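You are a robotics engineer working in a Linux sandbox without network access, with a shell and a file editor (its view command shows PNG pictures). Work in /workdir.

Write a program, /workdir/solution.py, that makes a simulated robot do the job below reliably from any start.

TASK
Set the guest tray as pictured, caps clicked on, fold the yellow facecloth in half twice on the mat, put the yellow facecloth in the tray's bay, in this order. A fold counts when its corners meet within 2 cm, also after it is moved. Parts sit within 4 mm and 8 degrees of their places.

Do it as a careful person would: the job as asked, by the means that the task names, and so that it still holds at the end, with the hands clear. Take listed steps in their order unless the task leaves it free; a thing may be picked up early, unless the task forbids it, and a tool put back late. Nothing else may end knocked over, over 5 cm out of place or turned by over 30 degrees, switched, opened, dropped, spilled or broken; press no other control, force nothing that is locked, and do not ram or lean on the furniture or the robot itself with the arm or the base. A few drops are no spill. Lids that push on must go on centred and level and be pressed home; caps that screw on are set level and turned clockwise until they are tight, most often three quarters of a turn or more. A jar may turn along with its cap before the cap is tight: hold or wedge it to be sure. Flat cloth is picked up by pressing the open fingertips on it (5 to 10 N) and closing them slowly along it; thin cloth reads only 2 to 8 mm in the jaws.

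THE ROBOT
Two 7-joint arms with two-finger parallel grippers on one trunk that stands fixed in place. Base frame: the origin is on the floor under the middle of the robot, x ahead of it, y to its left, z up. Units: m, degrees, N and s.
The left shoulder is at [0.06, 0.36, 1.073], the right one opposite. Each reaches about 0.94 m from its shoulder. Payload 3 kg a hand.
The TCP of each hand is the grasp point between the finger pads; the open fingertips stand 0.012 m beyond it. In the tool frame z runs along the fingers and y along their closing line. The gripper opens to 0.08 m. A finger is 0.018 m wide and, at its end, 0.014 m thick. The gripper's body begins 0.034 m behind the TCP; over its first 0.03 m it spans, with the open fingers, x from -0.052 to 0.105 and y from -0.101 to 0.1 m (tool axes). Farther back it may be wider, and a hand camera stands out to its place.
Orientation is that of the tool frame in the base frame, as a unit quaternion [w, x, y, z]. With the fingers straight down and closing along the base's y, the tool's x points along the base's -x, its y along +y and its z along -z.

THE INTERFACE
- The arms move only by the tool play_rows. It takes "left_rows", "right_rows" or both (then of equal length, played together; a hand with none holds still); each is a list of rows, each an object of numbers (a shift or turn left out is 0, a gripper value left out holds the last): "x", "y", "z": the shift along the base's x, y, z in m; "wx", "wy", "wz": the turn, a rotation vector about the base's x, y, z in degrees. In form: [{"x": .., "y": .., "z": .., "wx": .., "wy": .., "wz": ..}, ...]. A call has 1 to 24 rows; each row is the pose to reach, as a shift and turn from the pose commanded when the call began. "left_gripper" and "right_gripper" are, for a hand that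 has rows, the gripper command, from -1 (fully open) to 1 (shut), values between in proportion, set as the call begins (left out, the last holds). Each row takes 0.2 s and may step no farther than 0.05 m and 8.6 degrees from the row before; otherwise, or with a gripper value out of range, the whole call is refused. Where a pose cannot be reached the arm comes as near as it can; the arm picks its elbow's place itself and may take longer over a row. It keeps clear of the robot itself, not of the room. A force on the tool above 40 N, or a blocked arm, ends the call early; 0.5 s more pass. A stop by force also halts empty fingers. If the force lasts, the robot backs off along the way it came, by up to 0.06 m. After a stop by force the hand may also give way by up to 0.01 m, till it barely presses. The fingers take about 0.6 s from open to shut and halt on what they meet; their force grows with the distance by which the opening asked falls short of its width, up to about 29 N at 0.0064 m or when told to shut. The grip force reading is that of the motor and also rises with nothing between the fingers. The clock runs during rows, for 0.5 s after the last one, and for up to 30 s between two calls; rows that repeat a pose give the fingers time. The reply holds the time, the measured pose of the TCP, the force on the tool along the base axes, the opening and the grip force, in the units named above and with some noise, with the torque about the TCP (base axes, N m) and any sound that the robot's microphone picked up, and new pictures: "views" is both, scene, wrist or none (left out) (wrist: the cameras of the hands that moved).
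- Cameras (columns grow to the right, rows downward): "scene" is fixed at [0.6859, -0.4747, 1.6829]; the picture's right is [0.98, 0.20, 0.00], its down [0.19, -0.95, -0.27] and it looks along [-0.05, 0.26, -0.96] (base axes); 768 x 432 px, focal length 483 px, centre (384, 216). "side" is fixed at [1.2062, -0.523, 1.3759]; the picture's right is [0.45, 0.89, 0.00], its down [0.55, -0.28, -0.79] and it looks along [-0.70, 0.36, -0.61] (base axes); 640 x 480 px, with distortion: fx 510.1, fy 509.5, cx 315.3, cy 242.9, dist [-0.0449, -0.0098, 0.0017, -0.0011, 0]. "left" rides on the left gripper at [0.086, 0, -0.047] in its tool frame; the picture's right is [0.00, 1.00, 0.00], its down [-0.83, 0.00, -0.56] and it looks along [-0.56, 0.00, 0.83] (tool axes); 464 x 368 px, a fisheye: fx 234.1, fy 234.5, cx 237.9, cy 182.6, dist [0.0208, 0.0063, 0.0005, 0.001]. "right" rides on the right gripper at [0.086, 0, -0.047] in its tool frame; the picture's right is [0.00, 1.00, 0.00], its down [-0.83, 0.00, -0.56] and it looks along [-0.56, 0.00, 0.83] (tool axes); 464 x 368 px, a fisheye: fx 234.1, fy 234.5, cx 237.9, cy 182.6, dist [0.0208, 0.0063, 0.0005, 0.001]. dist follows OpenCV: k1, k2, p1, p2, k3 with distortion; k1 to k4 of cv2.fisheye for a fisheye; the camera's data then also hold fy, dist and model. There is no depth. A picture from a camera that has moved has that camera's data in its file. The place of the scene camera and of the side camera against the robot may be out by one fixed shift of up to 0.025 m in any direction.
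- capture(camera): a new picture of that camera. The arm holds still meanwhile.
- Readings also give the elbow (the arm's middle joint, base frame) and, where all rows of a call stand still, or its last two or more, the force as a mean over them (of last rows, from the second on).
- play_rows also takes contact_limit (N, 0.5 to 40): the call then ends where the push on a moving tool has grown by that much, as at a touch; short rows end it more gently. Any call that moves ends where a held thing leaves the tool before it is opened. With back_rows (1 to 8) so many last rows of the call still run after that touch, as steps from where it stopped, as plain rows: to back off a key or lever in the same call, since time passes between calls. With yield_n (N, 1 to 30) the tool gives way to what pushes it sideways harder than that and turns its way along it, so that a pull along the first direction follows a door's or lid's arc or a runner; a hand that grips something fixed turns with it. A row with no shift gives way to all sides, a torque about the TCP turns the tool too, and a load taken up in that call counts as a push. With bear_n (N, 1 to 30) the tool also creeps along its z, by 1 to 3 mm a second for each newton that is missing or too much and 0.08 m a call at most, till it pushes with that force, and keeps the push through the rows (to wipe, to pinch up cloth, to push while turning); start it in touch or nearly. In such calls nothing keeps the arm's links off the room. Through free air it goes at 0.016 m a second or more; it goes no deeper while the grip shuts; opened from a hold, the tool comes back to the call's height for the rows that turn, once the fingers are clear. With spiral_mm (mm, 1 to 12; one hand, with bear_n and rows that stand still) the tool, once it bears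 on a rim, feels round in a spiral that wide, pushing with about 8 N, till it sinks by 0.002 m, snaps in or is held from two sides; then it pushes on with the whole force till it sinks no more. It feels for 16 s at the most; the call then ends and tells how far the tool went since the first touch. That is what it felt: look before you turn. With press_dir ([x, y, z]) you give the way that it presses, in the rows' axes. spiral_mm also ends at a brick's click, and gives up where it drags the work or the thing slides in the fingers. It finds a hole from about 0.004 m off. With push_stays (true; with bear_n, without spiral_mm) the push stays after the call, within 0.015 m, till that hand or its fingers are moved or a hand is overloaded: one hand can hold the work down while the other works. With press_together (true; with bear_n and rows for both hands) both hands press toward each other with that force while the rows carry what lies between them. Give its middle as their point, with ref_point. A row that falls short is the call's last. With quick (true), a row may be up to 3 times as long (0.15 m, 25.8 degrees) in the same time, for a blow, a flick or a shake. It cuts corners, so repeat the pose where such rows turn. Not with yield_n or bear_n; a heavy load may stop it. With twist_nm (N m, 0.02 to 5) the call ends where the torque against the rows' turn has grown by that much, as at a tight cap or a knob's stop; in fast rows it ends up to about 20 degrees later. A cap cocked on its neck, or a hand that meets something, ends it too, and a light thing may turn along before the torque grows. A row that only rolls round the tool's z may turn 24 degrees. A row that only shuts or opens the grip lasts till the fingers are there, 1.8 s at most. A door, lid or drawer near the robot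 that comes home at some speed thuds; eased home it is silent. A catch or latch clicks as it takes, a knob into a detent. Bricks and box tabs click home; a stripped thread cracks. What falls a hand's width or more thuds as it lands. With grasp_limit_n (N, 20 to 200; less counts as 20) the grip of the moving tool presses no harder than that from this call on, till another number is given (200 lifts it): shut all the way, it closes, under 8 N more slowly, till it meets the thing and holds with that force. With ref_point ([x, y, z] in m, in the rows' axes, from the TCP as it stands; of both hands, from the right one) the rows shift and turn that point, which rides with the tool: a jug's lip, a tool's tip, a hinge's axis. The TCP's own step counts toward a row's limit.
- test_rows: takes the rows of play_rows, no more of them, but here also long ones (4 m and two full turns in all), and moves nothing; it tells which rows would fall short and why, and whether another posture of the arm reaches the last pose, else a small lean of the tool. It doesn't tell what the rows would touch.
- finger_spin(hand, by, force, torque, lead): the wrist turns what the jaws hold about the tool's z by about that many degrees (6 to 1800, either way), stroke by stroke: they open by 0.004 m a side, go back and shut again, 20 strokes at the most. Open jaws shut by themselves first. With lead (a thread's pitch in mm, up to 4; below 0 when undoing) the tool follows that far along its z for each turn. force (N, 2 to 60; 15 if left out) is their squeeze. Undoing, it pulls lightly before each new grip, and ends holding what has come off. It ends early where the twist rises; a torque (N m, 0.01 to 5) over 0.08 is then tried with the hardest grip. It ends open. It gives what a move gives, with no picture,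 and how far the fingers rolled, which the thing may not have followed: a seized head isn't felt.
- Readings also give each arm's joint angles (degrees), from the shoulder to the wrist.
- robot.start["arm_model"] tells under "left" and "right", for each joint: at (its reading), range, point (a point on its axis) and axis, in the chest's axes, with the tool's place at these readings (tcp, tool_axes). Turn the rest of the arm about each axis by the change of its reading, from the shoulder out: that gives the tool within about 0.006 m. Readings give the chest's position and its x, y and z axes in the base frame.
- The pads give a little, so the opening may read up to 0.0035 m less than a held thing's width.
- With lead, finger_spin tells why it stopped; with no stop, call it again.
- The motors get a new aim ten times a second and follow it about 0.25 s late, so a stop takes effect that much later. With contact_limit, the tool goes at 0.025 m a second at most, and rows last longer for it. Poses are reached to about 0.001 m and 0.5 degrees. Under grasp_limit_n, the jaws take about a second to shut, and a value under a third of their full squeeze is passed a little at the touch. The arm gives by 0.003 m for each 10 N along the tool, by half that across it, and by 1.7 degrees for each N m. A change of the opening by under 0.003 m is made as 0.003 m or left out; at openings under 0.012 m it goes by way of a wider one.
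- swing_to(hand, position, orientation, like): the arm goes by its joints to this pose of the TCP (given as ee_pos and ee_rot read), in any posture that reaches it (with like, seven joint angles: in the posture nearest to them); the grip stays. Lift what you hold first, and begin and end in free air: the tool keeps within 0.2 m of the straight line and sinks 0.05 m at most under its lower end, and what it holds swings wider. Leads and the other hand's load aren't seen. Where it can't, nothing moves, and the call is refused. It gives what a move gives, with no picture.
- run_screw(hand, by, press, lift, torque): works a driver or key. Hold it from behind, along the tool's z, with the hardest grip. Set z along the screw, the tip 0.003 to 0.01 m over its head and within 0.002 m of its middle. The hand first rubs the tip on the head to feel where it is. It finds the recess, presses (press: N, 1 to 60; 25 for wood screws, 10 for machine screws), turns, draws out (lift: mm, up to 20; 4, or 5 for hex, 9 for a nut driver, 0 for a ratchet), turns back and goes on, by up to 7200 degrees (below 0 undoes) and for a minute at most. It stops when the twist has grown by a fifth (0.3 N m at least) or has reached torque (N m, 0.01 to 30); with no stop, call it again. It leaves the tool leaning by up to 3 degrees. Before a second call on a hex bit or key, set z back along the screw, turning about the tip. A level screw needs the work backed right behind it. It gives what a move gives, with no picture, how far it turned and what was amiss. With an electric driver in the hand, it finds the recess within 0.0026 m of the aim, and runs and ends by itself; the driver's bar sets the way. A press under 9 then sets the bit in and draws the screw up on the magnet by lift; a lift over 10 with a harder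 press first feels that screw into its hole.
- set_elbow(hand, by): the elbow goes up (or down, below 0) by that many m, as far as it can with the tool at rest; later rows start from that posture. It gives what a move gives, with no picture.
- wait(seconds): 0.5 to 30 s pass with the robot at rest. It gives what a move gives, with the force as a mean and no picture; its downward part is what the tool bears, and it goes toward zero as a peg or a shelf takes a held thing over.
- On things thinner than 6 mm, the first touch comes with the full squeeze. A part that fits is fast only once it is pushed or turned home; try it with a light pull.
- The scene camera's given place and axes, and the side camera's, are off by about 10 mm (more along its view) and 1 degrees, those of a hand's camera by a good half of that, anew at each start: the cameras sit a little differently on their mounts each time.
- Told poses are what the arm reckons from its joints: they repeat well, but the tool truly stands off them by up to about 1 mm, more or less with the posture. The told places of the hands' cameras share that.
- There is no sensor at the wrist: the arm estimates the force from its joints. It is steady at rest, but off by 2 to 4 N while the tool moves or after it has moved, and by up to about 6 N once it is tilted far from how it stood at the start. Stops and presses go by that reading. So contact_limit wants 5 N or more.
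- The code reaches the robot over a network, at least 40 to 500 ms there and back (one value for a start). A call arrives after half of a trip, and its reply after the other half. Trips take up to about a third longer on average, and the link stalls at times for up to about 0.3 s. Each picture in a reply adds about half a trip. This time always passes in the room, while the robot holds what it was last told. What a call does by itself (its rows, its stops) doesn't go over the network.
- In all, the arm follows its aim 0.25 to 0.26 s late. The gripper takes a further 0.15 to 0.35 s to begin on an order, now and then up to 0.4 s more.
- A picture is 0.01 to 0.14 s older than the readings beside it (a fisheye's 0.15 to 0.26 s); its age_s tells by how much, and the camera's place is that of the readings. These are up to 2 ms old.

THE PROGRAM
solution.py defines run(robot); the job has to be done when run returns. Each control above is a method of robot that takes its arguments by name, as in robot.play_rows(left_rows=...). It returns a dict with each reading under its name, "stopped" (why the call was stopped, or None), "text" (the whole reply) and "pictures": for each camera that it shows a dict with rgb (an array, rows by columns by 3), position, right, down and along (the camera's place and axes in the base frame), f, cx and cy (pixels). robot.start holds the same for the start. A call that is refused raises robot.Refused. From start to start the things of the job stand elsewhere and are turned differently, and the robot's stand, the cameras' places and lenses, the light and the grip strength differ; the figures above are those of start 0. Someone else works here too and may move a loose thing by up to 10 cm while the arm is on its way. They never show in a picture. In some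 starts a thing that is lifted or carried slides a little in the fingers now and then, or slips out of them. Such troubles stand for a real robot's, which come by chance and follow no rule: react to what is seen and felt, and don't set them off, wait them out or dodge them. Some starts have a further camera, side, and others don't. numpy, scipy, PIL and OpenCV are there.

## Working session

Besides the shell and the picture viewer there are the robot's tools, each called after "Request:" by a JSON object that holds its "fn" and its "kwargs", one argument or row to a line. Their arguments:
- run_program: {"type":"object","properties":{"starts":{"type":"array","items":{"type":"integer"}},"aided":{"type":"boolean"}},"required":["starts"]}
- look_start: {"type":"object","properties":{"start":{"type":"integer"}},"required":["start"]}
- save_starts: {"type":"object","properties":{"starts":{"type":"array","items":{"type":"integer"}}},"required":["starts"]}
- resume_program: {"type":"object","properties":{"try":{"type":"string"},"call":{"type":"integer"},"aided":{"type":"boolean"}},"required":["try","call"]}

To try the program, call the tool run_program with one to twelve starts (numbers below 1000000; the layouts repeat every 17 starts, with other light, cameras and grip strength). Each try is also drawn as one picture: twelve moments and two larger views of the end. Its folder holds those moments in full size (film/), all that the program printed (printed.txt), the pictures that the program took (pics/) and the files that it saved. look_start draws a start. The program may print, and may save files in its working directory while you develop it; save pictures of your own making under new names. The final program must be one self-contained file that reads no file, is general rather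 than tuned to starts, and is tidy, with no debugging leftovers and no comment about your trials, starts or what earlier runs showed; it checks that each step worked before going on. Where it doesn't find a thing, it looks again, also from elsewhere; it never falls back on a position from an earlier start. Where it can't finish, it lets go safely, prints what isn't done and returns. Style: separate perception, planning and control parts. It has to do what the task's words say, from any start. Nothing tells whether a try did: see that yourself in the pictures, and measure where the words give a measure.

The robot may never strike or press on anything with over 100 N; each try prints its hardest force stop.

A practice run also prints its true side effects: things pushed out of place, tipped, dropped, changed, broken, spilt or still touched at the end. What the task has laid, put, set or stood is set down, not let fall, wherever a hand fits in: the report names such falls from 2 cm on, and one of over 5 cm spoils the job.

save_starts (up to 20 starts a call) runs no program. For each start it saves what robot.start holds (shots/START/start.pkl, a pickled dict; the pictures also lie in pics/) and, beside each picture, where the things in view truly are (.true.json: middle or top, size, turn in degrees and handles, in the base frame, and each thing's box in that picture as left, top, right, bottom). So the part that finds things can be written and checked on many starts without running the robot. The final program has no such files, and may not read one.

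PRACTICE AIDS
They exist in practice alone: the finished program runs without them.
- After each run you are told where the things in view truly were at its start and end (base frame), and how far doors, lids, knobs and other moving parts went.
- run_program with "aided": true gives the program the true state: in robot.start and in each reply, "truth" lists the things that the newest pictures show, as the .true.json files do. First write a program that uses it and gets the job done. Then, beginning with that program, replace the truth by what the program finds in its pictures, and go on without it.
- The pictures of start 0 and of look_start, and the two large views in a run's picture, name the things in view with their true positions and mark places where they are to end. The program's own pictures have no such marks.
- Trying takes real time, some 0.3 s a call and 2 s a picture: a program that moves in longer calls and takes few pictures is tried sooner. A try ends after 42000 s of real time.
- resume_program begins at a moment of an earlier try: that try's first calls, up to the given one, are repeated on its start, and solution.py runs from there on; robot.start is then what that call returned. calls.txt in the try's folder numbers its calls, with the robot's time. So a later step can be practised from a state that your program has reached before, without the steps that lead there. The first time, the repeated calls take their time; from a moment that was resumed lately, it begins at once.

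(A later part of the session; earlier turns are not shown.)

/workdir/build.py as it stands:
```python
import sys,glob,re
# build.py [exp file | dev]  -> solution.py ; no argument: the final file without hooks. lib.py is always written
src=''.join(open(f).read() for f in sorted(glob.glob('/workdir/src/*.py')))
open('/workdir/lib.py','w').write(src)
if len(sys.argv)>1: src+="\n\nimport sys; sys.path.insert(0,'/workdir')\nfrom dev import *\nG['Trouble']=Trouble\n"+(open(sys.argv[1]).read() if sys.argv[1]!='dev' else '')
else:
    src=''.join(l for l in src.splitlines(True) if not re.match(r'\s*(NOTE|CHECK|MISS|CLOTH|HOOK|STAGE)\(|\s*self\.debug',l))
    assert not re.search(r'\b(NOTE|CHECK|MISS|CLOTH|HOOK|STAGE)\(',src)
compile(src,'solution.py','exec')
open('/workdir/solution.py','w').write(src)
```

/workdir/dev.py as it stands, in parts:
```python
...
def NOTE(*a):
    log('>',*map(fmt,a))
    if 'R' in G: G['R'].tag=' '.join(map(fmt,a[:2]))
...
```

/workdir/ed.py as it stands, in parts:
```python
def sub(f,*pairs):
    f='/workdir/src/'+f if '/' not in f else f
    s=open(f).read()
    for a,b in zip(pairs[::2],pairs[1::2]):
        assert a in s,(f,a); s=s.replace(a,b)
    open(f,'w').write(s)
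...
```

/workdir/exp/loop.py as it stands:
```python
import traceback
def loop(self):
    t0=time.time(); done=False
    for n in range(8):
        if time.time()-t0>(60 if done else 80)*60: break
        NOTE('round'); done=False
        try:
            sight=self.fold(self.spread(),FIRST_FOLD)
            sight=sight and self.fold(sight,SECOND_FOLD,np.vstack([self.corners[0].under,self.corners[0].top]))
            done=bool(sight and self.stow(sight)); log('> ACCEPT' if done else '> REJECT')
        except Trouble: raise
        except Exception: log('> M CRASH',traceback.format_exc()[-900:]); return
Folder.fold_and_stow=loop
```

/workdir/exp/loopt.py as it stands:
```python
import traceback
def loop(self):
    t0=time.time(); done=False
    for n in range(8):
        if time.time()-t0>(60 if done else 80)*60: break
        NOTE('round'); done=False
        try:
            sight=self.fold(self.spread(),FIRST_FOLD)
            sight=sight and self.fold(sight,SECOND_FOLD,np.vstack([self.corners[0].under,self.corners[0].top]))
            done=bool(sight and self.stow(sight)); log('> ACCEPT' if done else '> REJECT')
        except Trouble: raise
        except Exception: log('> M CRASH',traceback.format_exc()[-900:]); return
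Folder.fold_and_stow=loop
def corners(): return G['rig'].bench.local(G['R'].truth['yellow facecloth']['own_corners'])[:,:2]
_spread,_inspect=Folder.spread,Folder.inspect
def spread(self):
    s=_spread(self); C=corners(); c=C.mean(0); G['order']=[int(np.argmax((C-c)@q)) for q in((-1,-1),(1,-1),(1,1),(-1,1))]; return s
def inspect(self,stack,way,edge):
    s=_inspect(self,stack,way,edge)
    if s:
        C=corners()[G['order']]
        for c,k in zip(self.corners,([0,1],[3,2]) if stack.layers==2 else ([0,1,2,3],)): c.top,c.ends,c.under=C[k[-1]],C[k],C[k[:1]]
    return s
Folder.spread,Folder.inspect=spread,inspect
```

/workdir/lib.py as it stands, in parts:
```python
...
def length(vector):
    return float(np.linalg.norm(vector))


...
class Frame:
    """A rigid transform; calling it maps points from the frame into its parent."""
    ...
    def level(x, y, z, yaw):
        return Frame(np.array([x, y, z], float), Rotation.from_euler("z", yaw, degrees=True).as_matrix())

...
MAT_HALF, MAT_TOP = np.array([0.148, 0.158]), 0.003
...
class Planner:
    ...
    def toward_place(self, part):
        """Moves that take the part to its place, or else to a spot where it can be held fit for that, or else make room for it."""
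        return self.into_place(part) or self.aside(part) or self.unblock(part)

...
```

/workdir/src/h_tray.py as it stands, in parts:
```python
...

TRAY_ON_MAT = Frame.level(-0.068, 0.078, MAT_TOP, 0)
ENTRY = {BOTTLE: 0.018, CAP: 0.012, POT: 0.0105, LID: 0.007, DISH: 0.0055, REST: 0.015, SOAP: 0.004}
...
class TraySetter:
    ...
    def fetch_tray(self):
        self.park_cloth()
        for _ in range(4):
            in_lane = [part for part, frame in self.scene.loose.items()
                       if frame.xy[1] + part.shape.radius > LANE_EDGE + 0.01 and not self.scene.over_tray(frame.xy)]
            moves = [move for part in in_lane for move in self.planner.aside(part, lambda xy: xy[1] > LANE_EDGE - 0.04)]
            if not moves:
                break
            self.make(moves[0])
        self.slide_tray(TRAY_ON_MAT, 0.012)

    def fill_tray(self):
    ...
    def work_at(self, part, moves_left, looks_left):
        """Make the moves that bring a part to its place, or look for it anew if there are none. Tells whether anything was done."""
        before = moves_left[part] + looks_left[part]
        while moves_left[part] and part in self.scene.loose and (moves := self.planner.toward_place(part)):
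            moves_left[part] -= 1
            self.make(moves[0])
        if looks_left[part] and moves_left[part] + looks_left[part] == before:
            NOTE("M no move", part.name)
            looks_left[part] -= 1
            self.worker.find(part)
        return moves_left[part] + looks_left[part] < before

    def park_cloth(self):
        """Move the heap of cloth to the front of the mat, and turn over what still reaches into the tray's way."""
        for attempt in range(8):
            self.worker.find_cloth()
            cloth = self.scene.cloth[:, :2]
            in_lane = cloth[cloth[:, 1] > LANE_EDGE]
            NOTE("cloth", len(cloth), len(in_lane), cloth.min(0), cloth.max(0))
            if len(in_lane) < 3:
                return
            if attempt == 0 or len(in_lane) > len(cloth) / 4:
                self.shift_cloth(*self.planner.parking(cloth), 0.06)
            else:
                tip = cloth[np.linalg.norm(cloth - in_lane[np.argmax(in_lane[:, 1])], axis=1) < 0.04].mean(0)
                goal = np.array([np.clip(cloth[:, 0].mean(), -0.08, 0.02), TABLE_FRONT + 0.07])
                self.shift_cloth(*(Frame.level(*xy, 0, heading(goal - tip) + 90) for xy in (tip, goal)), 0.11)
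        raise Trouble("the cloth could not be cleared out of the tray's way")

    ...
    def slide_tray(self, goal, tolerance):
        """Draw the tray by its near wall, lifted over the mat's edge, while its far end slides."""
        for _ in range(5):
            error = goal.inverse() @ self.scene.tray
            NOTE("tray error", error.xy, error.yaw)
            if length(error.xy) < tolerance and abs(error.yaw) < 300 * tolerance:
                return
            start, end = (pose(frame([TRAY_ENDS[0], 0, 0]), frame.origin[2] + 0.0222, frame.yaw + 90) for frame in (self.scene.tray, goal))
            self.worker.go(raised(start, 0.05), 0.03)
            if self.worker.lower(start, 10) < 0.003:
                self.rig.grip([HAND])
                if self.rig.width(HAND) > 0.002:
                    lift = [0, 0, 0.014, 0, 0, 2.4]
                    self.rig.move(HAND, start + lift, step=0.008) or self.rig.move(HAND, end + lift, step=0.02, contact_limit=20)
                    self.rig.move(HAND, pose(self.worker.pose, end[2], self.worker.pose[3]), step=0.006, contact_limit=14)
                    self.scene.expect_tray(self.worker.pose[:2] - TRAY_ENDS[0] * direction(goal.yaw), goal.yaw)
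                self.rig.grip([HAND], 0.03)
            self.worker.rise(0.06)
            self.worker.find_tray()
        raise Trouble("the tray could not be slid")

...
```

```bash
cd /workdir && cat src/e_plan.py
```

```text
# ======================================================================================
# Planning: reach, clearance and grasps
# ======================================================================================

FULL_OPENING, FINGERTIP, HOVER = 0.08, 0.012, 0.08
CAMERA_IN_HAND, CAMERA_ALONG = np.array([0.086, 0.0, -0.047]), np.array([-0.563, 0.0, 0.826])
WRIST_BEHIND, WRIST_ASIDE, WRIST_RADIUS = 0.207, 0.088, 0.07
CRAMPED_STRETCH, LEAST_STRETCH, EASY_STRETCH, FULL_STRETCH = 0.25, 0.38, 0.71, 0.7185
WRIST_TURN, WORKING_TURN = (-100.0, 198.0), 45.0
HANDED = {"left": -1, "right": 1}
LANE_EDGE = -0.018
BOARD = np.array([[x, BOARD_FOOT + s * np.sin(np.radians(BOARD_LEAN)), s * np.cos(np.radians(BOARD_LEAN))]
                  for x in np.linspace(*BOARD_SPAN, 24) for s in np.linspace(0, BOARD_LENGTH, 33)])


def viewpoint(xy, height, yaw, pitch):
    """The hand pose whose camera looks at a spot on the table from that height."""
    axes = Frame.of_hand(pose((0, 0), 0, yaw, pitch)).axes
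    along = axes @ CAMERA_ALONG
    position = np.array([*xy, 0]) + along * height / along[2] - axes @ CAMERA_IN_HAND
    return pose(position, position[2], yaw, pitch)


def overhead(xy, height, yaw):
    """A hand pose whose camera is straight above a spot."""
    return viewpoint(xy + height / 4 * direction(yaw), height, yaw, -20)


@dataclass
class Arm:
    """Where an arm can take its hand."""
    shoulder: np.ndarray
    side: str = "right"

    def outward(self, point):
        return heading(point[:2] - self.shoulder[:2])

    def wrist(self, hand_pose):
        hand = Frame.of_hand(hand_pose)
        toward = hand.local(self.shoulder)[:2]
        return hand([*toward * WRIST_ASIDE / length(toward), -WRIST_BEHIND])

    def bulk(self, hand_pose):
        """Points round the hand's body and its wrist."""
        body = [resample(rectangle(0.08, 0.101, z, (0.028, 0)), 0.03) for z in (-0.034, -0.07, -0.11)]
        return np.vstack([Frame.of_hand(hand_pose)(np.vstack(body)), self.wrist(hand_pose) + circle(WRIST_RADIUS, 0, count=12)])

    def stretch(self, hand_pose):
        return length(self.wrist(hand_pose) - self.shoulder)

    def wound(self, hand_pose):
        """The same pose with its yaw in the wrist's range, or None if the wrist cannot turn there."""
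        low, high = sorted(HANDED[self.side] * np.array(WRIST_TURN))
        turn = wrap(hand_pose[3] - self.outward(hand_pose), (low + high) / 2)
        if not low <= turn <= high:
            return None
        return np.array([*hand_pose[:3], self.outward(hand_pose) + turn, *hand_pose[4:]])

    def looking_at(self, xy, height, turn, pitch):
        """A viewpoint with the hand turned by that much from outward, or less if that would cramp the arm."""
        for turn in np.linspace(turn, 0, 10):
            hand_pose = viewpoint(xy, height, self.outward(np.array(xy)) + turn, pitch)
            if self.stretch(hand_pose) > LEAST_STRETCH:
                break
        return self.within_reach(hand_pose)

    def eased(self, hand_pose):
        """The pose, leaning toward the shoulder or away from it if the arm would be cramped or stretched."""
        way = direction(self.outward(hand_pose) - hand_pose[3])
        lean = np.array([0, 0, 0, 0, *way]) * (-1 if self.stretch(hand_pose) < LEAST_STRETCH else 1)
        for degrees in range(0, 40, 2):
            if CRAMPED_STRETCH < self.stretch(hand_pose + degrees * lean) < EASY_STRETCH - 0.02:
                break
        return hand_pose + degrees * lean

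    def within_reach(self, hand_pose):
        """The pose, drawn in toward the shoulder if the arm is too short for it, or eased if the arm would be cramped."""
        if self.stretch(hand_pose) < CRAMPED_STRETCH:
            return self.eased(hand_pose)
        inward = pose(-0.005 * direction(self.outward(hand_pose)), 0, 0)
        while self.stretch(hand_pose) > FULL_STRETCH:
            hand_pose = hand_pose + inward
        return hand_pose


def hand_boxes(opening):
    """The hand as boxes (low corner, high corner) in the tool frame, with y folded over."""
    gap = opening / 2
    return np.array([[[-0.009, gap, -0.004], [0.009, gap + 0.014, FINGERTIP]],
                     [[-0.01, gap, -0.012], [0.01, gap + 0.02, -0.004]],
                     [[-0.01, gap, -0.034], [0.01, gap + 0.027, -0.012]],
                     [[-0.052, 0.0, -0.11], [0.105, 0.101, -0.034]],
                     [[-0.06, 0.0, -0.26], [0.06, 0.06, -0.11]]])


def clearance(arm, hand_pose, opening, points):
    """The gap between the hand or wrist and the nearest of the points; negative where they overlap."""
    if not len(points):
        return np.inf
    local = Frame.of_hand(hand_pose).local(points)
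    local[:, 1] = np.abs(local[:, 1])
    boxes = hand_boxes(opening)[:, :, None]
    hand = np.maximum(boxes[:, 0] - local, local - boxes[:, 1]).max(axis=2).min()
    return min(hand, np.linalg.norm(points - arm.wrist(hand_pose), axis=1).min() - WRIST_RADIUS)


def hand_corners(hand_pose, opening):
    """The corners of the hand's boxes, a row of them for each box."""
    corners = [list(product(box[:, 0], [*box[:, 1], *-box[:, 1]], box[:, 2])) for box in hand_boxes(opening)]
    return Frame.of_hand(hand_pose)(corners)


def fixtures(scene):
    return np.vstack([BOARD, scene.tray(np.vstack(TRAY_RIMS)), scene.clutter])


def obstacles(scene, without=()):
    parts = [frame(part.shape.skin) for part, frame in scene.frames().items() if part not in without]
    return np.vstack([fixtures(scene), *parts])


@dataclass(frozen=True, eq=False)
class Grasp:
    """A way to hold a part: the hand's pose in the part's frame, and the jaws' opening and final width.

    A fitting grasp leaves the part free to go into its place in the tray. A grasp for a part that
    has fallen over names the pitch of the hand at which to put it down again.
    """
    pose: np.ndarray
    opening: float
    width: float
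    fitting: bool
    cost: float = 0.0
    skew: float = 0.0
    end_pitch: float = None

    def on(self, frame, shut=False):
        return (frame @ Frame.of_hand(self.pose + [0, 0, 0, 0 if shut else self.skew, 0, 0])).hand_pose(0)

    def held(self):
        """The part's frame in the tool frame."""
        return Frame.of_hand(self.pose).inverse()


GRIP_HEIGHT = {BOTTLE: 0.055, CAP: 0.0165, POT: 0.036, LID: 0.017, DISH: 0.0245, REST: 0.0185, SOAP: 0.0185}

# For a fallen part: where on its axis to hold it (to stand it up, only at the first spot), how far the hand
# may lean as it puts it down, and from what tilt the part comes to stand by itself.
RIGHTING = {BOTTLE: ((0.055, 0.035, 0.018), -80, 10), POT: ((0.036, 0.016), -62, 28), CAP: ((0.0085,), -52, 38), LID: ((0.011,), -75, 45)}


def upright_grasps(shape):
    """Grasps from straight above, as (spot, height, yaw, width, margins of the opening, fitting)."""
    height = GRIP_HEIGHT[shape]
    if shape.is_round:
        return [((0, 0), height, yaw, 2 * shape.radius, (0.022, 0.012), True) for yaw in range(0, 360, 15)]
    long, short = shape.half
    grasps = []
    for turn in (0, 180):
        grasps.append(((0, 0), height, 90 + turn, 2 * long, (0.016, 0.009), True))
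        grasps.append(((0, 0), height, turn, 2 * short, (0.022, 0.009), True))
        grasps.append(((0, 0), 0.0155, 90 + turn, 2 * long, (0.016, 0.009), False))
        for x in (0.0, 0.012 - long, long - 0.012):
            grasps.append(((x, 0), 0.0155, turn, 2 * short, (0.022, 0.009), False))
            if shape.hollow:
                grasps += [((0.75 * x, side * (short - 0.0015)), 0.0215, turn, 0.003, (0.014, 0.009), False) for side in (-1, 1)]
    return grasps


def righting_grasps(shape):
    """Grasps of a round part that lies on its side or its head: to stand it up, or else to lay it down in a handier way."""
    heights, steepest, settles = RIGHTING[shape]
    pitches, grasps = (-165, -150, -130, -105, -90, -80, -70, -57, 70, 90), []
    for height, pitch, yaw, short, margin in product(heights, pitches, range(0, 360, 20), (0.004, 0.008, 0.014), (0.026, 0.012)):
        stands = -pitch <= settles - steepest and pitch < 0 and height == heights[0]
        end_pitch = max(pitch if stands else pitch - 90 * np.sign(pitch), steepest)
        spot = Frame.of_hand(pose((0, 0), shape.height - height if pitch < -120 else height, yaw, pitch))([0, 0, -short])
        cost = (3 + abs(pitch + 65) / 10 if stands else 11) + 200 * short - 40 * margin
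        grasps.append(Grasp(pose(spot, spot[2], yaw, pitch), 2 * shape.radius + margin, 2 * shape.radius, False, cost, 0.0, end_pitch))
    return grasps


def grasps_of(shape):
    """All grasps of a shape: also leaning ones, which reach farther, and skewed ones, which turn it as they shut."""
    grasps = righting_grasps(shape) if shape.is_round else []
    for spot, height, yaw, width, margins, fitting in upright_grasps(shape):
        for pitch in (0, -15, -25, -35, -45, 15):
            leaning = pose(spot, height, yaw, pitch)
            leaning = raised(leaning, max(0.0015 - hand_corners(leaning, 0)[0, :, 2].min(), 0))
            if hand_corners(leaning, 0)[3, :, 2].min() < 0.004:
                continue
            cost = abs(pitch) / 15 + 40 * length(spot) + 0.3 * (fitting and not shape.is_round)
            grasps += [Grasp(leaning, min(width + margin, 0.08), width, fitting and not pitch, cost + 0.7 * k)
                       for k, margin in enumerate(margins)]
            if shape is REST and pitch < 0:
                grasps += [Grasp(leaning, min(width + 0.03, 0.08), width, False, cost + 3, skew) for skew in (-18, 18)]
    return grasps


GRASPS = {shape: grasps_of(shape) for shape in GRIP_HEIGHT}


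@dataclass
class Move:
    """Take a part with a grasp and put it at a frame: into its place, or aside."""
    part: Part
    grasp: Grasp
    goal: Frame
    final: bool


class Planner:
    """Chooses grasps, places to put things and routes for one arm."""

    def __init__(self, scene, arm):
        self.scene, self.arm = scene, arm
        self.misses = Counter()

    def strain(self, hand_pose, opening, points, least=0.0015):
        """The cost of a hand pose: higher when it is tight or stretched, infinite when it will not do."""
        hand_pose = self.arm.wound(hand_pose)
        if hand_pose is None or not CRAMPED_STRETCH - 0.02 < (stretch := self.arm.stretch(hand_pose)) < FULL_STRETCH:
            return np.inf
        gap = clearance(self.arm, hand_pose, opening, points)
        if gap < least:
            return np.inf
        turn = abs(hand_pose[3] - self.arm.outward(hand_pose) - WORKING_TURN)
        return 200 * max(0.009 - gap, 0) + 400 * max(stretch - EASY_STRETCH, 0) + turn / 150

    def _over_ground(self, hand_pose, opening):
        corners = hand_corners(hand_pose, opening).reshape(-1, 3)
        return (corners[:, 2] - self.scene.support(corners[:, :2])).min()

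    def _best_goal(self, grasp, goals, points, least):
        costs = [self.strain(grasp.on(goal, shut=True), grasp.width + 0.007, points, least) for goal in goals]
        return min(costs), goals[int(np.argmin(costs))]

    def _picks(self, part, grasps, points):
        """The grasps that can be made where the part stands, the easiest first: with a free view of it, and not missed before."""
        frame, picks = self.scene.frames()[part], []
        for grasp in grasps:
            lean = 180 - (frame @ Frame.of_hand(grasp.pose)).tilt
            if lean > 48 or self._over_ground(hand_pose := grasp.on(frame), grasp.opening) < 0.0003:
                continue
            if np.isfinite(cost := grasp.cost + self.strain(hand_pose, grasp.opening, points)):
                camera = Frame.of_hand(raised(hand_pose, HOVER))(CAMERA_IN_HAND)
                hidden = distance_to_segment(points, frame([0, 0, part.shape.height]), camera).min() < 0.012
                picks.append((cost + 2 * hidden + abs(hand_pose[5]) / 12 + 3 * self.misses[part, grasp], grasp))
        return sorted(picks, key=lambda pick: pick[0])

    def _placing(self, part, grasp):
        """The cost of putting a part into its place with a grasp, and the easiest frame for that."""
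        place = self.scene.place_of(part)
        goals = [place @ Frame.level(0, 0, 0, yaw) for yaw in (range(0, 360, 15) if part.shape.is_round else (0, 180))]
        return self._best_goal(grasp, goals, obstacles(self.scene, [part, part.base]), -0.001)

    def into_place(self, part):
        """Moves that take the part straight to its place, the easiest first."""
        moves = []
        for cost, grasp in self._picks(part, [grasp for grasp in GRASPS[part.shape] if grasp.fitting], obstacles(self.scene, [part]))[:6]:
            extra, goal = self._placing(part, grasp)
            if np.isfinite(extra):
                moves.append((cost + extra, Move(part, grasp, goal, True)))
        return [move for _, move in sorted(moves, key=lambda entry: entry[0])]

    def toward_place(self, part):
        """Moves that take the part to its place, or else to a spot where it can be held fit for that, or else make room for it."""
        return self.into_place(part) or self.aside(part) or self.unblock(part)

    def free_spots(self, part, near, keep_out):
        """Spots on the table or in the tray's bay with room all round, the nearest first."""
        points = np.vstack([obstacles(self.scene, [part])[len(BOARD):], self.scene.cloth])[::3, :2]
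        on_table = Chart((0.2, TABLE_FRONT + 0.07), (0.5, 0.1), 0.02).xy.reshape(-1, 2)
        in_bay = self.scene.tray(with_height(Chart((-0.04, -0.04), (0.05, 0.05), 0.04).xy.reshape(-1, 2), 0))[:, :2]
        spots = [xy for xy in [*on_table[~self.scene.over_tray(on_table, 0.03)], *in_bay]
                 if not keep_out(xy) and self.arm.stretch(pose(xy, 0.02, 0)) < EASY_STRETCH - 0.04]
        room = [np.linalg.norm(points - xy, axis=1).min() - part.shape.radius for xy in spots]
        costs = [length(xy - near) + 6 * max(0.055 - gap, 0) + 0.2 * self.scene.over_tray(xy) for xy, gap in zip(spots, room)]
        return [spots[k] for k in np.argsort(costs) if room[k] > 0.012]

    def _rests(self, part, grasp, frame, xy):
        """Frames in which a part that is taken from that frame may be put down on a spot."""
        ground = self.scene.support(xy)
        if grasp.end_pitch is None:
            yaws = frame.yaw + np.array([0, -30, 30, -90, 90]) if part.shape.is_round else wrap(np.array([0, 90]), frame.yaw, 180)
            return [Frame.level(*xy, ground, yaw) for yaw in yaws]
        rests = []
        for turn in (175, 195, 150, 125, 100):
            hand_pose = pose(xy, 0, self.arm.outward(xy) + turn, grasp.end_pitch)
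            lowest = min((Frame.of_hand(hand_pose) @ grasp.held())(part.shape.skin)[:, 2].min(),
                         hand_corners(hand_pose, grasp.opening)[..., 2].min() - 0.005)
            rests.append(Frame.of_hand(raised(hand_pose, ground - lowest)) @ grasp.held())
        return rests

    def resting(self, part, grasp, frame, keep_out=lambda xy: False):
        """The move that puts a held part from that frame on a free spot where it can be gripped fit for its place, or None."""
        points = obstacles(self.scene, [part])
        fitting = [other for other in GRASPS[part.shape] if other.fitting and (part.shape.is_round or np.isfinite(self._placing(part, other)[0]))]
        for xy in self.free_spots(part, frame.xy, keep_out)[::2]:
            cost, goal = self._best_goal(grasp, self._rests(part, grasp, frame, xy), points, 0.004)
            upright = Frame.level(*xy, self.scene.support(xy), goal.yaw)
            if np.isfinite(cost) and any(self.strain(other.on(upright), other.opening, points, 0.006) < 2 for other in fitting):
                return Move(part, grasp, goal, False)
        return None

    def aside(self, part, keep_out=lambda xy: False):
        """Moves that put the part on a free spot in easy reach."""
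        picks = self._picks(part, GRASPS[part.shape], obstacles(self.scene, [part]))[:4]
        return [move for _, grasp in picks if (move := self.resting(part, grasp, self.scene.frames()[part], keep_out))]

    def unblock(self, part):
        """Moves that put aside another part which is in the way of taking this one."""
        laden = [other.base for other in self.scene.placed]
        others = {other: frame(other.shape.skin) for other, frame in self.scene.frames().items()
                  if other is not part and (other in self.scene.loose or (other.shape is BOTTLE and other not in laden))}
        choices = []
        for cost, grasp in self._picks(part, GRASPS[part.shape], obstacles(self.scene, [part, *others]))[:40]:
            hand_pose = grasp.on(self.scene.loose[part])
            blockers = [other for other, skin in others.items() if clearance(self.arm, hand_pose, grasp.opening, skin) < 0.002]
            choices.append((cost + 4 * len(blockers), blockers))
        near = self.scene.loose[part].xy
        for _, blockers in sorted(choices, key=lambda choice: choice[0]):
            for other in blockers:
                if moves := self.aside(other, lambda xy: length(xy - near) < 0.16 or (abs(xy[1] - near[1]) < 0.09 and near[0] > 0.3)):
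                    return moves
        return []

    def route(self, start, goal, opening, load=None):
        """A way up, across and down. With a load (part, frame in the tool) it goes round things and stays as low as it can."""
        points = np.vstack([obstacles(self.scene), self.scene.cloth])
        corners = [start, self._detour(start, goal, points, load[0].shape.radius), goal] if load else [start, goal]
        way = [start] + [step for a, b in zip(corners, corners[1:]) for step in line(a, b, 2 * steps_between(a, b, 0.024 if load else 0.036))]
        lowest = min(start[2], goal[2], 0.02) if load else max(start[2], goal[2])
        heights = [next((z for z in np.arange(lowest, 0.5, 0.006) if self._passes(at_height(step, z), opening, points, load)), 0.5)
                   for step in way]
        heights[0], heights[-1] = max(heights[0], min(start[2], goal[2])), max(heights[-1], goal[2])
        heights = ndimage.maximum_filter1d(heights, 5 if load else 2 * len(way))
        route = [at_height(step, z) for step, z in zip(way[::2], heights[::2])]
        route[:1] = line(start, route[0], steps_between(start, route[0], 0.024)) * bool(abs(heights[0] - start[2]) > 0.001)
        return [self.arm.within_reach(step) for step in route] + [goal] * bool(heights[-1] > goal[2])

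    def _detour(self, start, goal, points, radius):
        """The pose by which a load of that radius passes over the least."""
        chart = Chart((-0.2, -0.25), (0.7, 0.25), 0.005)
        cells = np.round((points[:, :2] - chart.low) / chart.cell).astype(int).clip(0, np.array(chart.xy.shape[1::-1]) - 1)
        heights = np.zeros(chart.xy.shape[:2], np.float32)
        np.maximum.at(heights, (cells[:, 1], cells[:, 0]), points[:, 2])
        heights = cv2.dilate(heights, disc(round((radius + 0.01) / chart.cell)))
        spots = np.vstack([(start + goal)[:2] / 2, Chart((0.0, -0.12), (0.5, 0.13), 0.02).xy.reshape(-1, 2)])
        reach = max(length((end - [*self.arm.shoulder, 0, 0, 0])[:2]) for end in (start, goal))
        spots = spots[np.linalg.norm(spots - self.arm.shoulder[:2], axis=1) <= max(reach, 0.72)]
        costs, legs = 0, []
        for end in (start[:2], goal[:2]):
            legs.append(np.linalg.norm(spots - end, axis=1) + 1e-6)
            cells = (np.linspace(end, spots, 40) - chart.low) / chart.cell
            costs += legs[-1] * (0.02 + ndimage.map_coordinates(heights, cells.T[::-1], order=0).mean(axis=1))
        best = np.argmin(costs)
        between = start + (goal - start) * legs[0][best] / (legs[0][best] + legs[1][best])
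        return np.array([*spots[best], *between[2:]])

    def _passes(self, hand_pose, opening, points, load):
        hand_pose = self.arm.within_reach(hand_pose)
        if load:
            skin = (Frame.of_hand(hand_pose) @ load[1])(load[0].shape.skin)
            middle = skin[:, :2].mean(0)
            near = np.linalg.norm(points[:, :2] - middle, axis=1) < np.linalg.norm(skin[:, :2] - middle, axis=1).max() + 0.008
            below = points[near, 2].max(initial=float(self.scene.support(middle)))
            if skin[:, 2].min() < below + 0.014 or self._over_ground(hand_pose, opening) < 0.01:
                return False
        return clearance(self.arm, hand_pose, opening, points) > 0.004

    def parking(self, cloth):
        """Where to take a heap with that footprint, and where to leave it clear of the tray's lane."""
        middle = cloth.mean(0)
        yaw = wrap(heading(np.linalg.svd(cloth - middle, full_matrices=False)[2][0]), 0, 180)
        local = Frame.level(*middle, 0, yaw).local(np.column_stack([cloth, 0 * cloth[:, 0]]))
        waist = np.array([0, np.median(local[np.abs(local[:, 0]) < 0.02, 1]), 0])
        parts = np.array([frame.xy for frame in self.scene.loose.values()] + [[1.0, 0.0]])

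        def cost(goal):
            xy = goal(local - waist)[:, :2]
            crowding = max(0.05 - np.linalg.norm(xy[:, None] - parts, axis=2).min(), 0)
            return (3 * max(xy[:, 1].max() - LANE_EDGE + 0.02, 0) + 3 * crowding + max(TABLE_FRONT - xy[:, 1].min(), 0)
                    + max(TABLE_END - xy[:, 0].min(), 0) + 0.1 * length(goal.xy - [-0.02, -0.1]))

        goals = [Frame.level(x, y, 0, turn) for x in np.arange(-0.08, 0.01, 0.01) for y in np.arange(-0.14, -0.07, 0.01)
                 for turn in range(-20, 21, 5)]
        return Frame.level(*middle, 0, yaw) @ Frame.level(*waist, 0), min(goals, key=cost)
```

```bash
cd /workdir && cat src/f_rig.py
```

```text
# ======================================================================================
# Control: the arms
# ======================================================================================

ROWS_PER_CALL = 20


class Rig:
    """Both arms and the cameras, addressed in the bench frame."""

    def __init__(self, robot):
        self.robot = robot
        self.reading = robot.start
        self.bench = Frame.level(0, 0, 0, 0)
        self.mounts, self.greys = {}, {}
        self.snaps = 0
        self._aims = {}

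    def shoulder(self, side):
        chest = Frame(np.array(self.reading["chest position"]), np.array(self.reading["chest axes"]).T)
        return self.bench.local(chest(self.robot.start["arm_model"][side]["point"][0]))

    def frame(self, side):
        w, x, y, z = self.reading[side + "_ee_rot"]
        axes = Rotation.from_quat([x, y, z, w]).as_matrix()
        return self.bench.inverse() @ Frame(np.array(self.reading[side + "_ee_pos"]), axes)

    def pose(self, side):
        """The measured pose, its yaw unwound as far as the wrist is."""
        frame = self.frame(side)
        outward = heading(frame.origin - self.shoulder(side))
        return frame.hand_pose(outward - HANDED[side] * self.reading[side + "_joint angles"][6])

    def width(self, side):
        return self.reading[side + "_gripper_width"]

    def holds_something(self, side):
        return self.width(side) > 0.001 and self.reading[side + "_finger_force"] > 10

    def force(self, side):
        return np.array(self.reading[side + "_force"]) @ self.bench.axes

    def look(self, camera):
        picture = self.robot.capture(camera=camera)["pictures"][camera]
        return View(picture, self.bench, self.mounts.get(camera), self.greys.get(camera))

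    def _aim(self, side):
        """The frame that the hand was last told to take, in the bench frame."""
        return self.bench.inverse() @ self._aims[side] if side in self._aims else self.frame(side)

    def _rows(self, side, poses):
        """The poses as shifts and turns from the hand's aim; turns run on beyond half a circle."""
        rows, first, turn = [], self._aim(side), np.zeros(3)
        for goal in map(Frame.of_hand, poses):
            short = Rotation.from_matrix(goal.axes @ first.axes.T).as_rotvec(degrees=True)
            turn = min((short, short * (1 - 360 / max(length(short), 1e-9))), key=lambda way: length(way - turn))
            values = [*self.bench.axes @ (goal.origin - first.origin), *self.bench.axes @ turn]
            rows.append(dict(zip(("x", "y", "z", "wx", "wy", "wz"), map(float, values))))
        return rows

    def _call(self, paths, **arguments):
        """One call of rows; a hand that ends far from its aim is reckoned from where it stands."""
        self.reading = self.robot.play_rows(**{side + "_rows": self._rows(side, path) for side, path in paths.items()}, **arguments)
        stopped = self.reading["stopped"] or ("out of reach" if "out of reach" in self.reading["text"] else None)
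        self.snaps += any(entry.startswith("heard") and ("snap" in entry or "click" in entry)
                          for entry in self.reading["text"].splitlines())
        for side, path in paths.items():
            aim = Frame.of_hand(path[-1])
            miss = aim.inverse() @ self.frame(side)
            MISS(side, self.frame(side).origin - aim.origin, np.degrees(Rotation.from_matrix(miss.axes).as_rotvec()))
            self._aims[side] = self.bench @ aim
            if stopped or length(miss.origin) > 0.0025 or Rotation.from_matrix(miss.axes).magnitude() > 0.025:
                del self._aims[side]
        return stopped

    def can(self, routes):
        """Whether the hands named can go through these poses together."""
        rows = {side + "_rows": self._rows(side, line(self.pose(side), route[0], 4) + route[1:]) for side, route in routes.items()}
        try:
            return "fall short" not in self.robot.test_rows(**rows)["text"]
        except self.robot.Refused:
            return False

    def play(self, paths, openings=None, **options):
        """Run a list of poses for each hand named, one pose a row. Returns why it stopped, or None."""
        count = len(next(iter(paths.values())))
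        size = int(np.ceil(count / np.ceil(count / ROWS_PER_CALL)))
        grips = {side + "_gripper": float(np.clip(1 - 2 * opening / FULL_OPENING, -1, 1)) for side, opening in (openings or {}).items()}
        for first in range(0, count, size):
            if stopped := self._call({side: path[first:first + size] for side, path in paths.items()}, **grips, **options):
                return stopped
        return None

    def move_both(self, routes, openings=None, step=0.04, hold=0, **options):
        """Take each hand named along straight legs through its poses, all in step."""
        now = {side: self.pose(side) for side in routes}
        paths = {side: [] for side in routes}
        for leg in zip(*routes.values()):
            count = max(steps_between(now[side], goal, step) for side, goal in zip(routes, leg))
            for side, goal in zip(routes, leg):
                paths[side] += line(now[side], goal, count)
                now[side] = goal
        return self.play({side: path + [path[-1]] * hold for side, path in paths.items()}, openings, **options)

    def move(self, side, *route, opening=None, **options):
        return self.move_both({side: route}, None if opening is None else {side: opening}, **options)

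    def stay(self, sides, rows, opening=None, **options):
        """Hold the pose for some rows, to work the fingers or to press."""
        openings = None if opening is None else {side: opening for side in sides}
        return self.play({side: [self._aim(side).hand_pose(0)] * rows for side in sides}, openings, **options)

    def bear(self, sides, depth, press):
        """Creep down, by about that depth, until the fingertips rest on something with that force."""
        for rows in (5 + int(depth / 0.004), 4, 4, 4, 4, 4):
            heights = [self.pose(side)[2] for side in sides]
            if self.stay(sides, rows, bear_n=press) or np.allclose([self.pose(side)[2] for side in sides], heights, atol=0.001):
                return

    def grip(self, sides, opening=0.0, **options):
        """Work the fingers and wait until they have come to rest."""
        self.stay(sides, 5, opening, **options)
        for _ in range(3):
            before = [self.width(side) for side in sides]
            if all(abs(width - opening) < 0.002 and opening for width in before):
                break
            self.stay(sides, 1, **options)
            if np.allclose([self.width(side) for side in sides], before, atol=0.0005):
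                break

    def is_twisted(self, side):
        """Whether the arm has drifted far out of its natural, elbow-up posture."""
        joints = self.reading[side + "_joint angles"]
        return abs(joints[2]) > 55 or abs(joints[4]) > 120

    def swing(self, side, hand_pose):
        """Go by the joints to a pose in free air, ending in the natural posture."""
        outward, goal = heading(hand_pose[:2] - self.shoulder(side)[:2]), self.bench @ Frame.of_hand(hand_pose)
        x, y, z, w = Rotation.from_matrix(goal.axes).as_quat()
        like = [HANDED[side] * wrap(outward + self.bench.yaw), 10, 0, 120, 0, 50, HANDED[side] * (outward - hand_pose[3])]
        with suppress(self.robot.Refused):
            self.reading = self.robot.swing_to(hand=side, position=goal.origin.tolist(), orientation=[w, x, y, z], like=like)
            self._aims.pop(side, None)

    def straighten(self, side):
        """Bring the elbow back up where it has drifted aside, into the other arm's way."""
        if abs(self.reading[side + "_joint angles"][2]) > 10:
            NOTE("straighten", side, self.reading[side + "_joint angles"])
            self.swing(side, self.pose(side))
            NOTE("straightened", side, self.reading[side + "_joint angles"])

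    def untwist(self, side):
        """Rise into free air and swing back to the natural posture."""
        now = self.pose(side)
        self.move(side, Arm(self.shoulder(side), side).within_reach(at_height(now, max(now[2], 0.25))))
        outward = heading(now[:2] - self.shoulder(side)[:2])
        xy = self.shoulder(side)[:2] + 0.55 * direction(outward)
        self.swing(side, pose(xy, max(now[2], 0.32), wrap(now[3], outward + HANDED[side] * 50)))
```

```bash
cd /workdir && python - <<'E'
from ed import *
sub('h_tray.py','''TRAY_ON_MAT = Frame.level(-0.068, 0.078, MAT_TOP, 0)''','''TRAY_ON_MAT, TRAY_PLAY = Frame.level(-0.068, 0.078, MAT_TOP, 0), 0.01''',
'''        self.slide_tray(TRAY_ON_MAT, 0.012)
''','''        self.slide_tray(TRAY_ON_MAT, TRAY_PLAY)
''',
'''        while moves_left[part] and part in self.scene.loose and (moves := self.planner.toward_place(part)):
''','''        while moves_left[part] and (moves := self.moves_for(part)):
''',
'''    def park_cloth(self):''','''    def moves_for(self, part):
        """The moves toward a part's place; a tray that has been shifted is first slid back to where its places are in reach."""
        self.slide_tray(TRAY_ON_MAT, TRAY_PLAY)
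        return self.planner.toward_place(part) if part in self.scene.loose else []

    def park_cloth(self):''',
'''            NOTE("tray error", error.xy, error.yaw)
            if length(error.xy) < tolerance and abs(error.yaw) < 300 * tolerance:
                return
''','''            if length(error.xy) < tolerance and abs(error.yaw) < 300 * tolerance:
                return
            NOTE("tray error", error.xy, error.yaw)
''')
for f in('exp/loop.py','exp/loopt.py'):
    s=open(f).read().replace("np.vstack([self.corners[0].under,self.corners[0].top])","[c.stacked for c in self.corners[::-1]]"); open(f,'w').write(s)
E
python build.py exp/loop.py && cat smoke5.py | head -40; cat ce.py
```

```text
from off import *
from st import *
import lib
for R in rounds(41)[:60:9]:
  for key,stack in (('F1',HALVED),('F2',QUARTERED),('F3',STOWED)):
    if key in R and R[key]['ok']:
        d=R[key]; z=(stack.ground+2*stack.surface)/3; caps=[cap(R['run'],p) for p in d['pics'][:2]]; b,s=[ClothSight(view_of(c),z) for c in caps]
        cs=[s.corner(d['way'],d['way']+t,b,s.view,stack.size) for t in stack.sides]
        print(key,s.is_folded(stack,d['way']),[('%.0f'%(1000*c.gap),I(1000*stack.slide(c)[1]),I(c.under[0]*1000-d['C'][0 if j==0 else 3,:2])) for j,c in enumerate(cs)],I(f1(R)) if key=='F1' else round(mx(R,key)))
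sc=Scene(); sc.tray=Frame.level(.27,.08,0,0)
for sh in ((-.355,-.196),(-.355,-.296),(-.117,-.449),(-.117,-.548)):
    arm=Arm(np.array([*sh,.333])); P=ClothPlanner(sc,{'right':arm},None)
    print(sh,[I(P.close_look(np.array(s),y)[2:4]*[1000,1]) for s,y in (((-.14,-.17),360),((-.14,.12),360),((-.14,-.17),90),((.19,.165),360))])
"ce.py RUN [new] [KEY=val..] [show F1|F2|F3]: evaluate the corner estimator on closed-loop runs -> /tmp/ce.pkl"
from off import *
from lp import *
import os
from multiprocessing import Pool
ST=dict(F1=HALVED,F2=QUARTERED,F3=STOWED)
def prep(a):
    run,d=a; st=ST[d['k']]; z=(st.ground+2*st.surface)/3; S=[]
    for p in d['pics'][:2]:
        s=ClothSight(view_of(cap(run,p)),z); s.stripes=None; s.mask=np.packbits(s.mask); s.view=None; S.append(s)
    return run,d,*S
def ev(a):
    run,d,b,s=a; st=ST[d['k']]
    for x in (b,s): x.mask=np.unpackbits(x.mask)[:np.prod(CLOTH_CHART.xy.shape[:2])].reshape(CLOTH_CHART.xy.shape[:2])>0
    out=[]
    for m,p,k in zip(st.meetings,d['pics'][2:],([0,1],[3,2]) if st.layers==2 else ([0,1,2,3],)):
        t=m.turn; c=s.corner(d["way"],m,b,view_of(cap(run,p))); C=d['C'][k]/1000
        out.append(dict(run=run,k=d['k'],j=int(t<0),pic=p,c=c,C=C,z=s.z,outline=s.outline,d=d,dbg=getattr(s,'debug',None),e=(c.top-C[-1,:2])@c.axes.T*1000,eb=(c.under[0]-C[0,:2])@c.axes.T*1000,mx=np.linalg.norm(C[:,None,:2]-C[:,:2],axis=2).max()*1000))
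    return out
def show(r,res=.0003):
    v=view_of(cap(r['run'],r['pic'])); C,c=r['C'],r['c']; fr=Frame.level(*C[-1,:2],0,r['d']['way']+90); z=C[-1,2]; x0=-.03 if r['j'] else -.05
    im=ortho(v,(x0,x0+.08),(-.03,.04),z,res,frame=fr)
    def px(c): p=v.frame.origin+(c-v.frame.origin)*(z-v.frame.origin[2])/(c[2]-v.frame.origin[2]); q=fr.local(p); return (np.array([(q[0]-x0),(.04-q[1])])/res).astype(int)
    for k,p in enumerate(C): cv2.circle(im,px(p),2,(255,0,0),1); cv2.putText(im,str(k+1),px(p)+[-12,3],0,.35,(0,0,255),1)
    cv2.drawMarker(im,px(np.r_[c.top,z]),(0,255,0),0,9); cv2.drawMarker(im,px(np.r_[c.under[0],C[0,2]]),(255,0,255),1,7)
    for e in c.ends: cv2.drawMarker(im,px(np.r_[e,r['z']]),(0,255,255),1,5)
    return im
def run(ns,new=False):
    items=[]
    with Pool(2) as p:
        for n in ns:
            f=f'/tmp/ces{n}.pkl'
            if new or not os.path.exists(f): pickle.dump(p.map(prep,[(R['run'],dict(d,rnd=i)) for i,R in enumerate(rounds(n)) for d in R['ev'] if d['k']!='B' and d['ok'] and mx(d)<45]),open(f,'wb'))
            items+=pickle.load(open(f,'rb'))
        rows=[r for o in p.map(ev,items) for r in o]
    pickle.dump(rows,open('/tmp/ce.pkl','wb')); return rows
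def stat(E): m=np.median(E,0); return 'med %s mad %s out5 %s'%(I(m*10),I(14.8*np.median(abs(E-m),0)),I((abs(E-m)>5).sum(0)))
if __name__=='__main__':
    for a in sys.argv:
        if '=' in a: setattr(lib,a.split('=')[0],eval(a.split('=')[1]))
    rows=run(map(int,sys.argv[1].split(',')),'new' in sys.argv)
    for k,j in(('F1',0),('F1',1),('F2',1),('F3',1)):
        S=[r for r in rows if r['k']==k and r['j']==j]; print(k,j,len(S),'top(.1mm)',stat(np.array([r['e'] for r in S])),'| bottom',stat(np.array([r['eb'] for r in S])),'| gap',stat(np.array([[r['c'].gap*1000-r['mx']] for r in S])))
    if 'show' in sys.argv:
        S=sorted([r for r in rows if r['k'] in sys.argv],key=lambda r:-abs(r['e']).max())[:30:2]; tile([show(r) for r in S],5,labels=['%s %s %d e%s'%(r['run'][9:],r['k'],r['pic'],I(r['e'])) for r in S])
```

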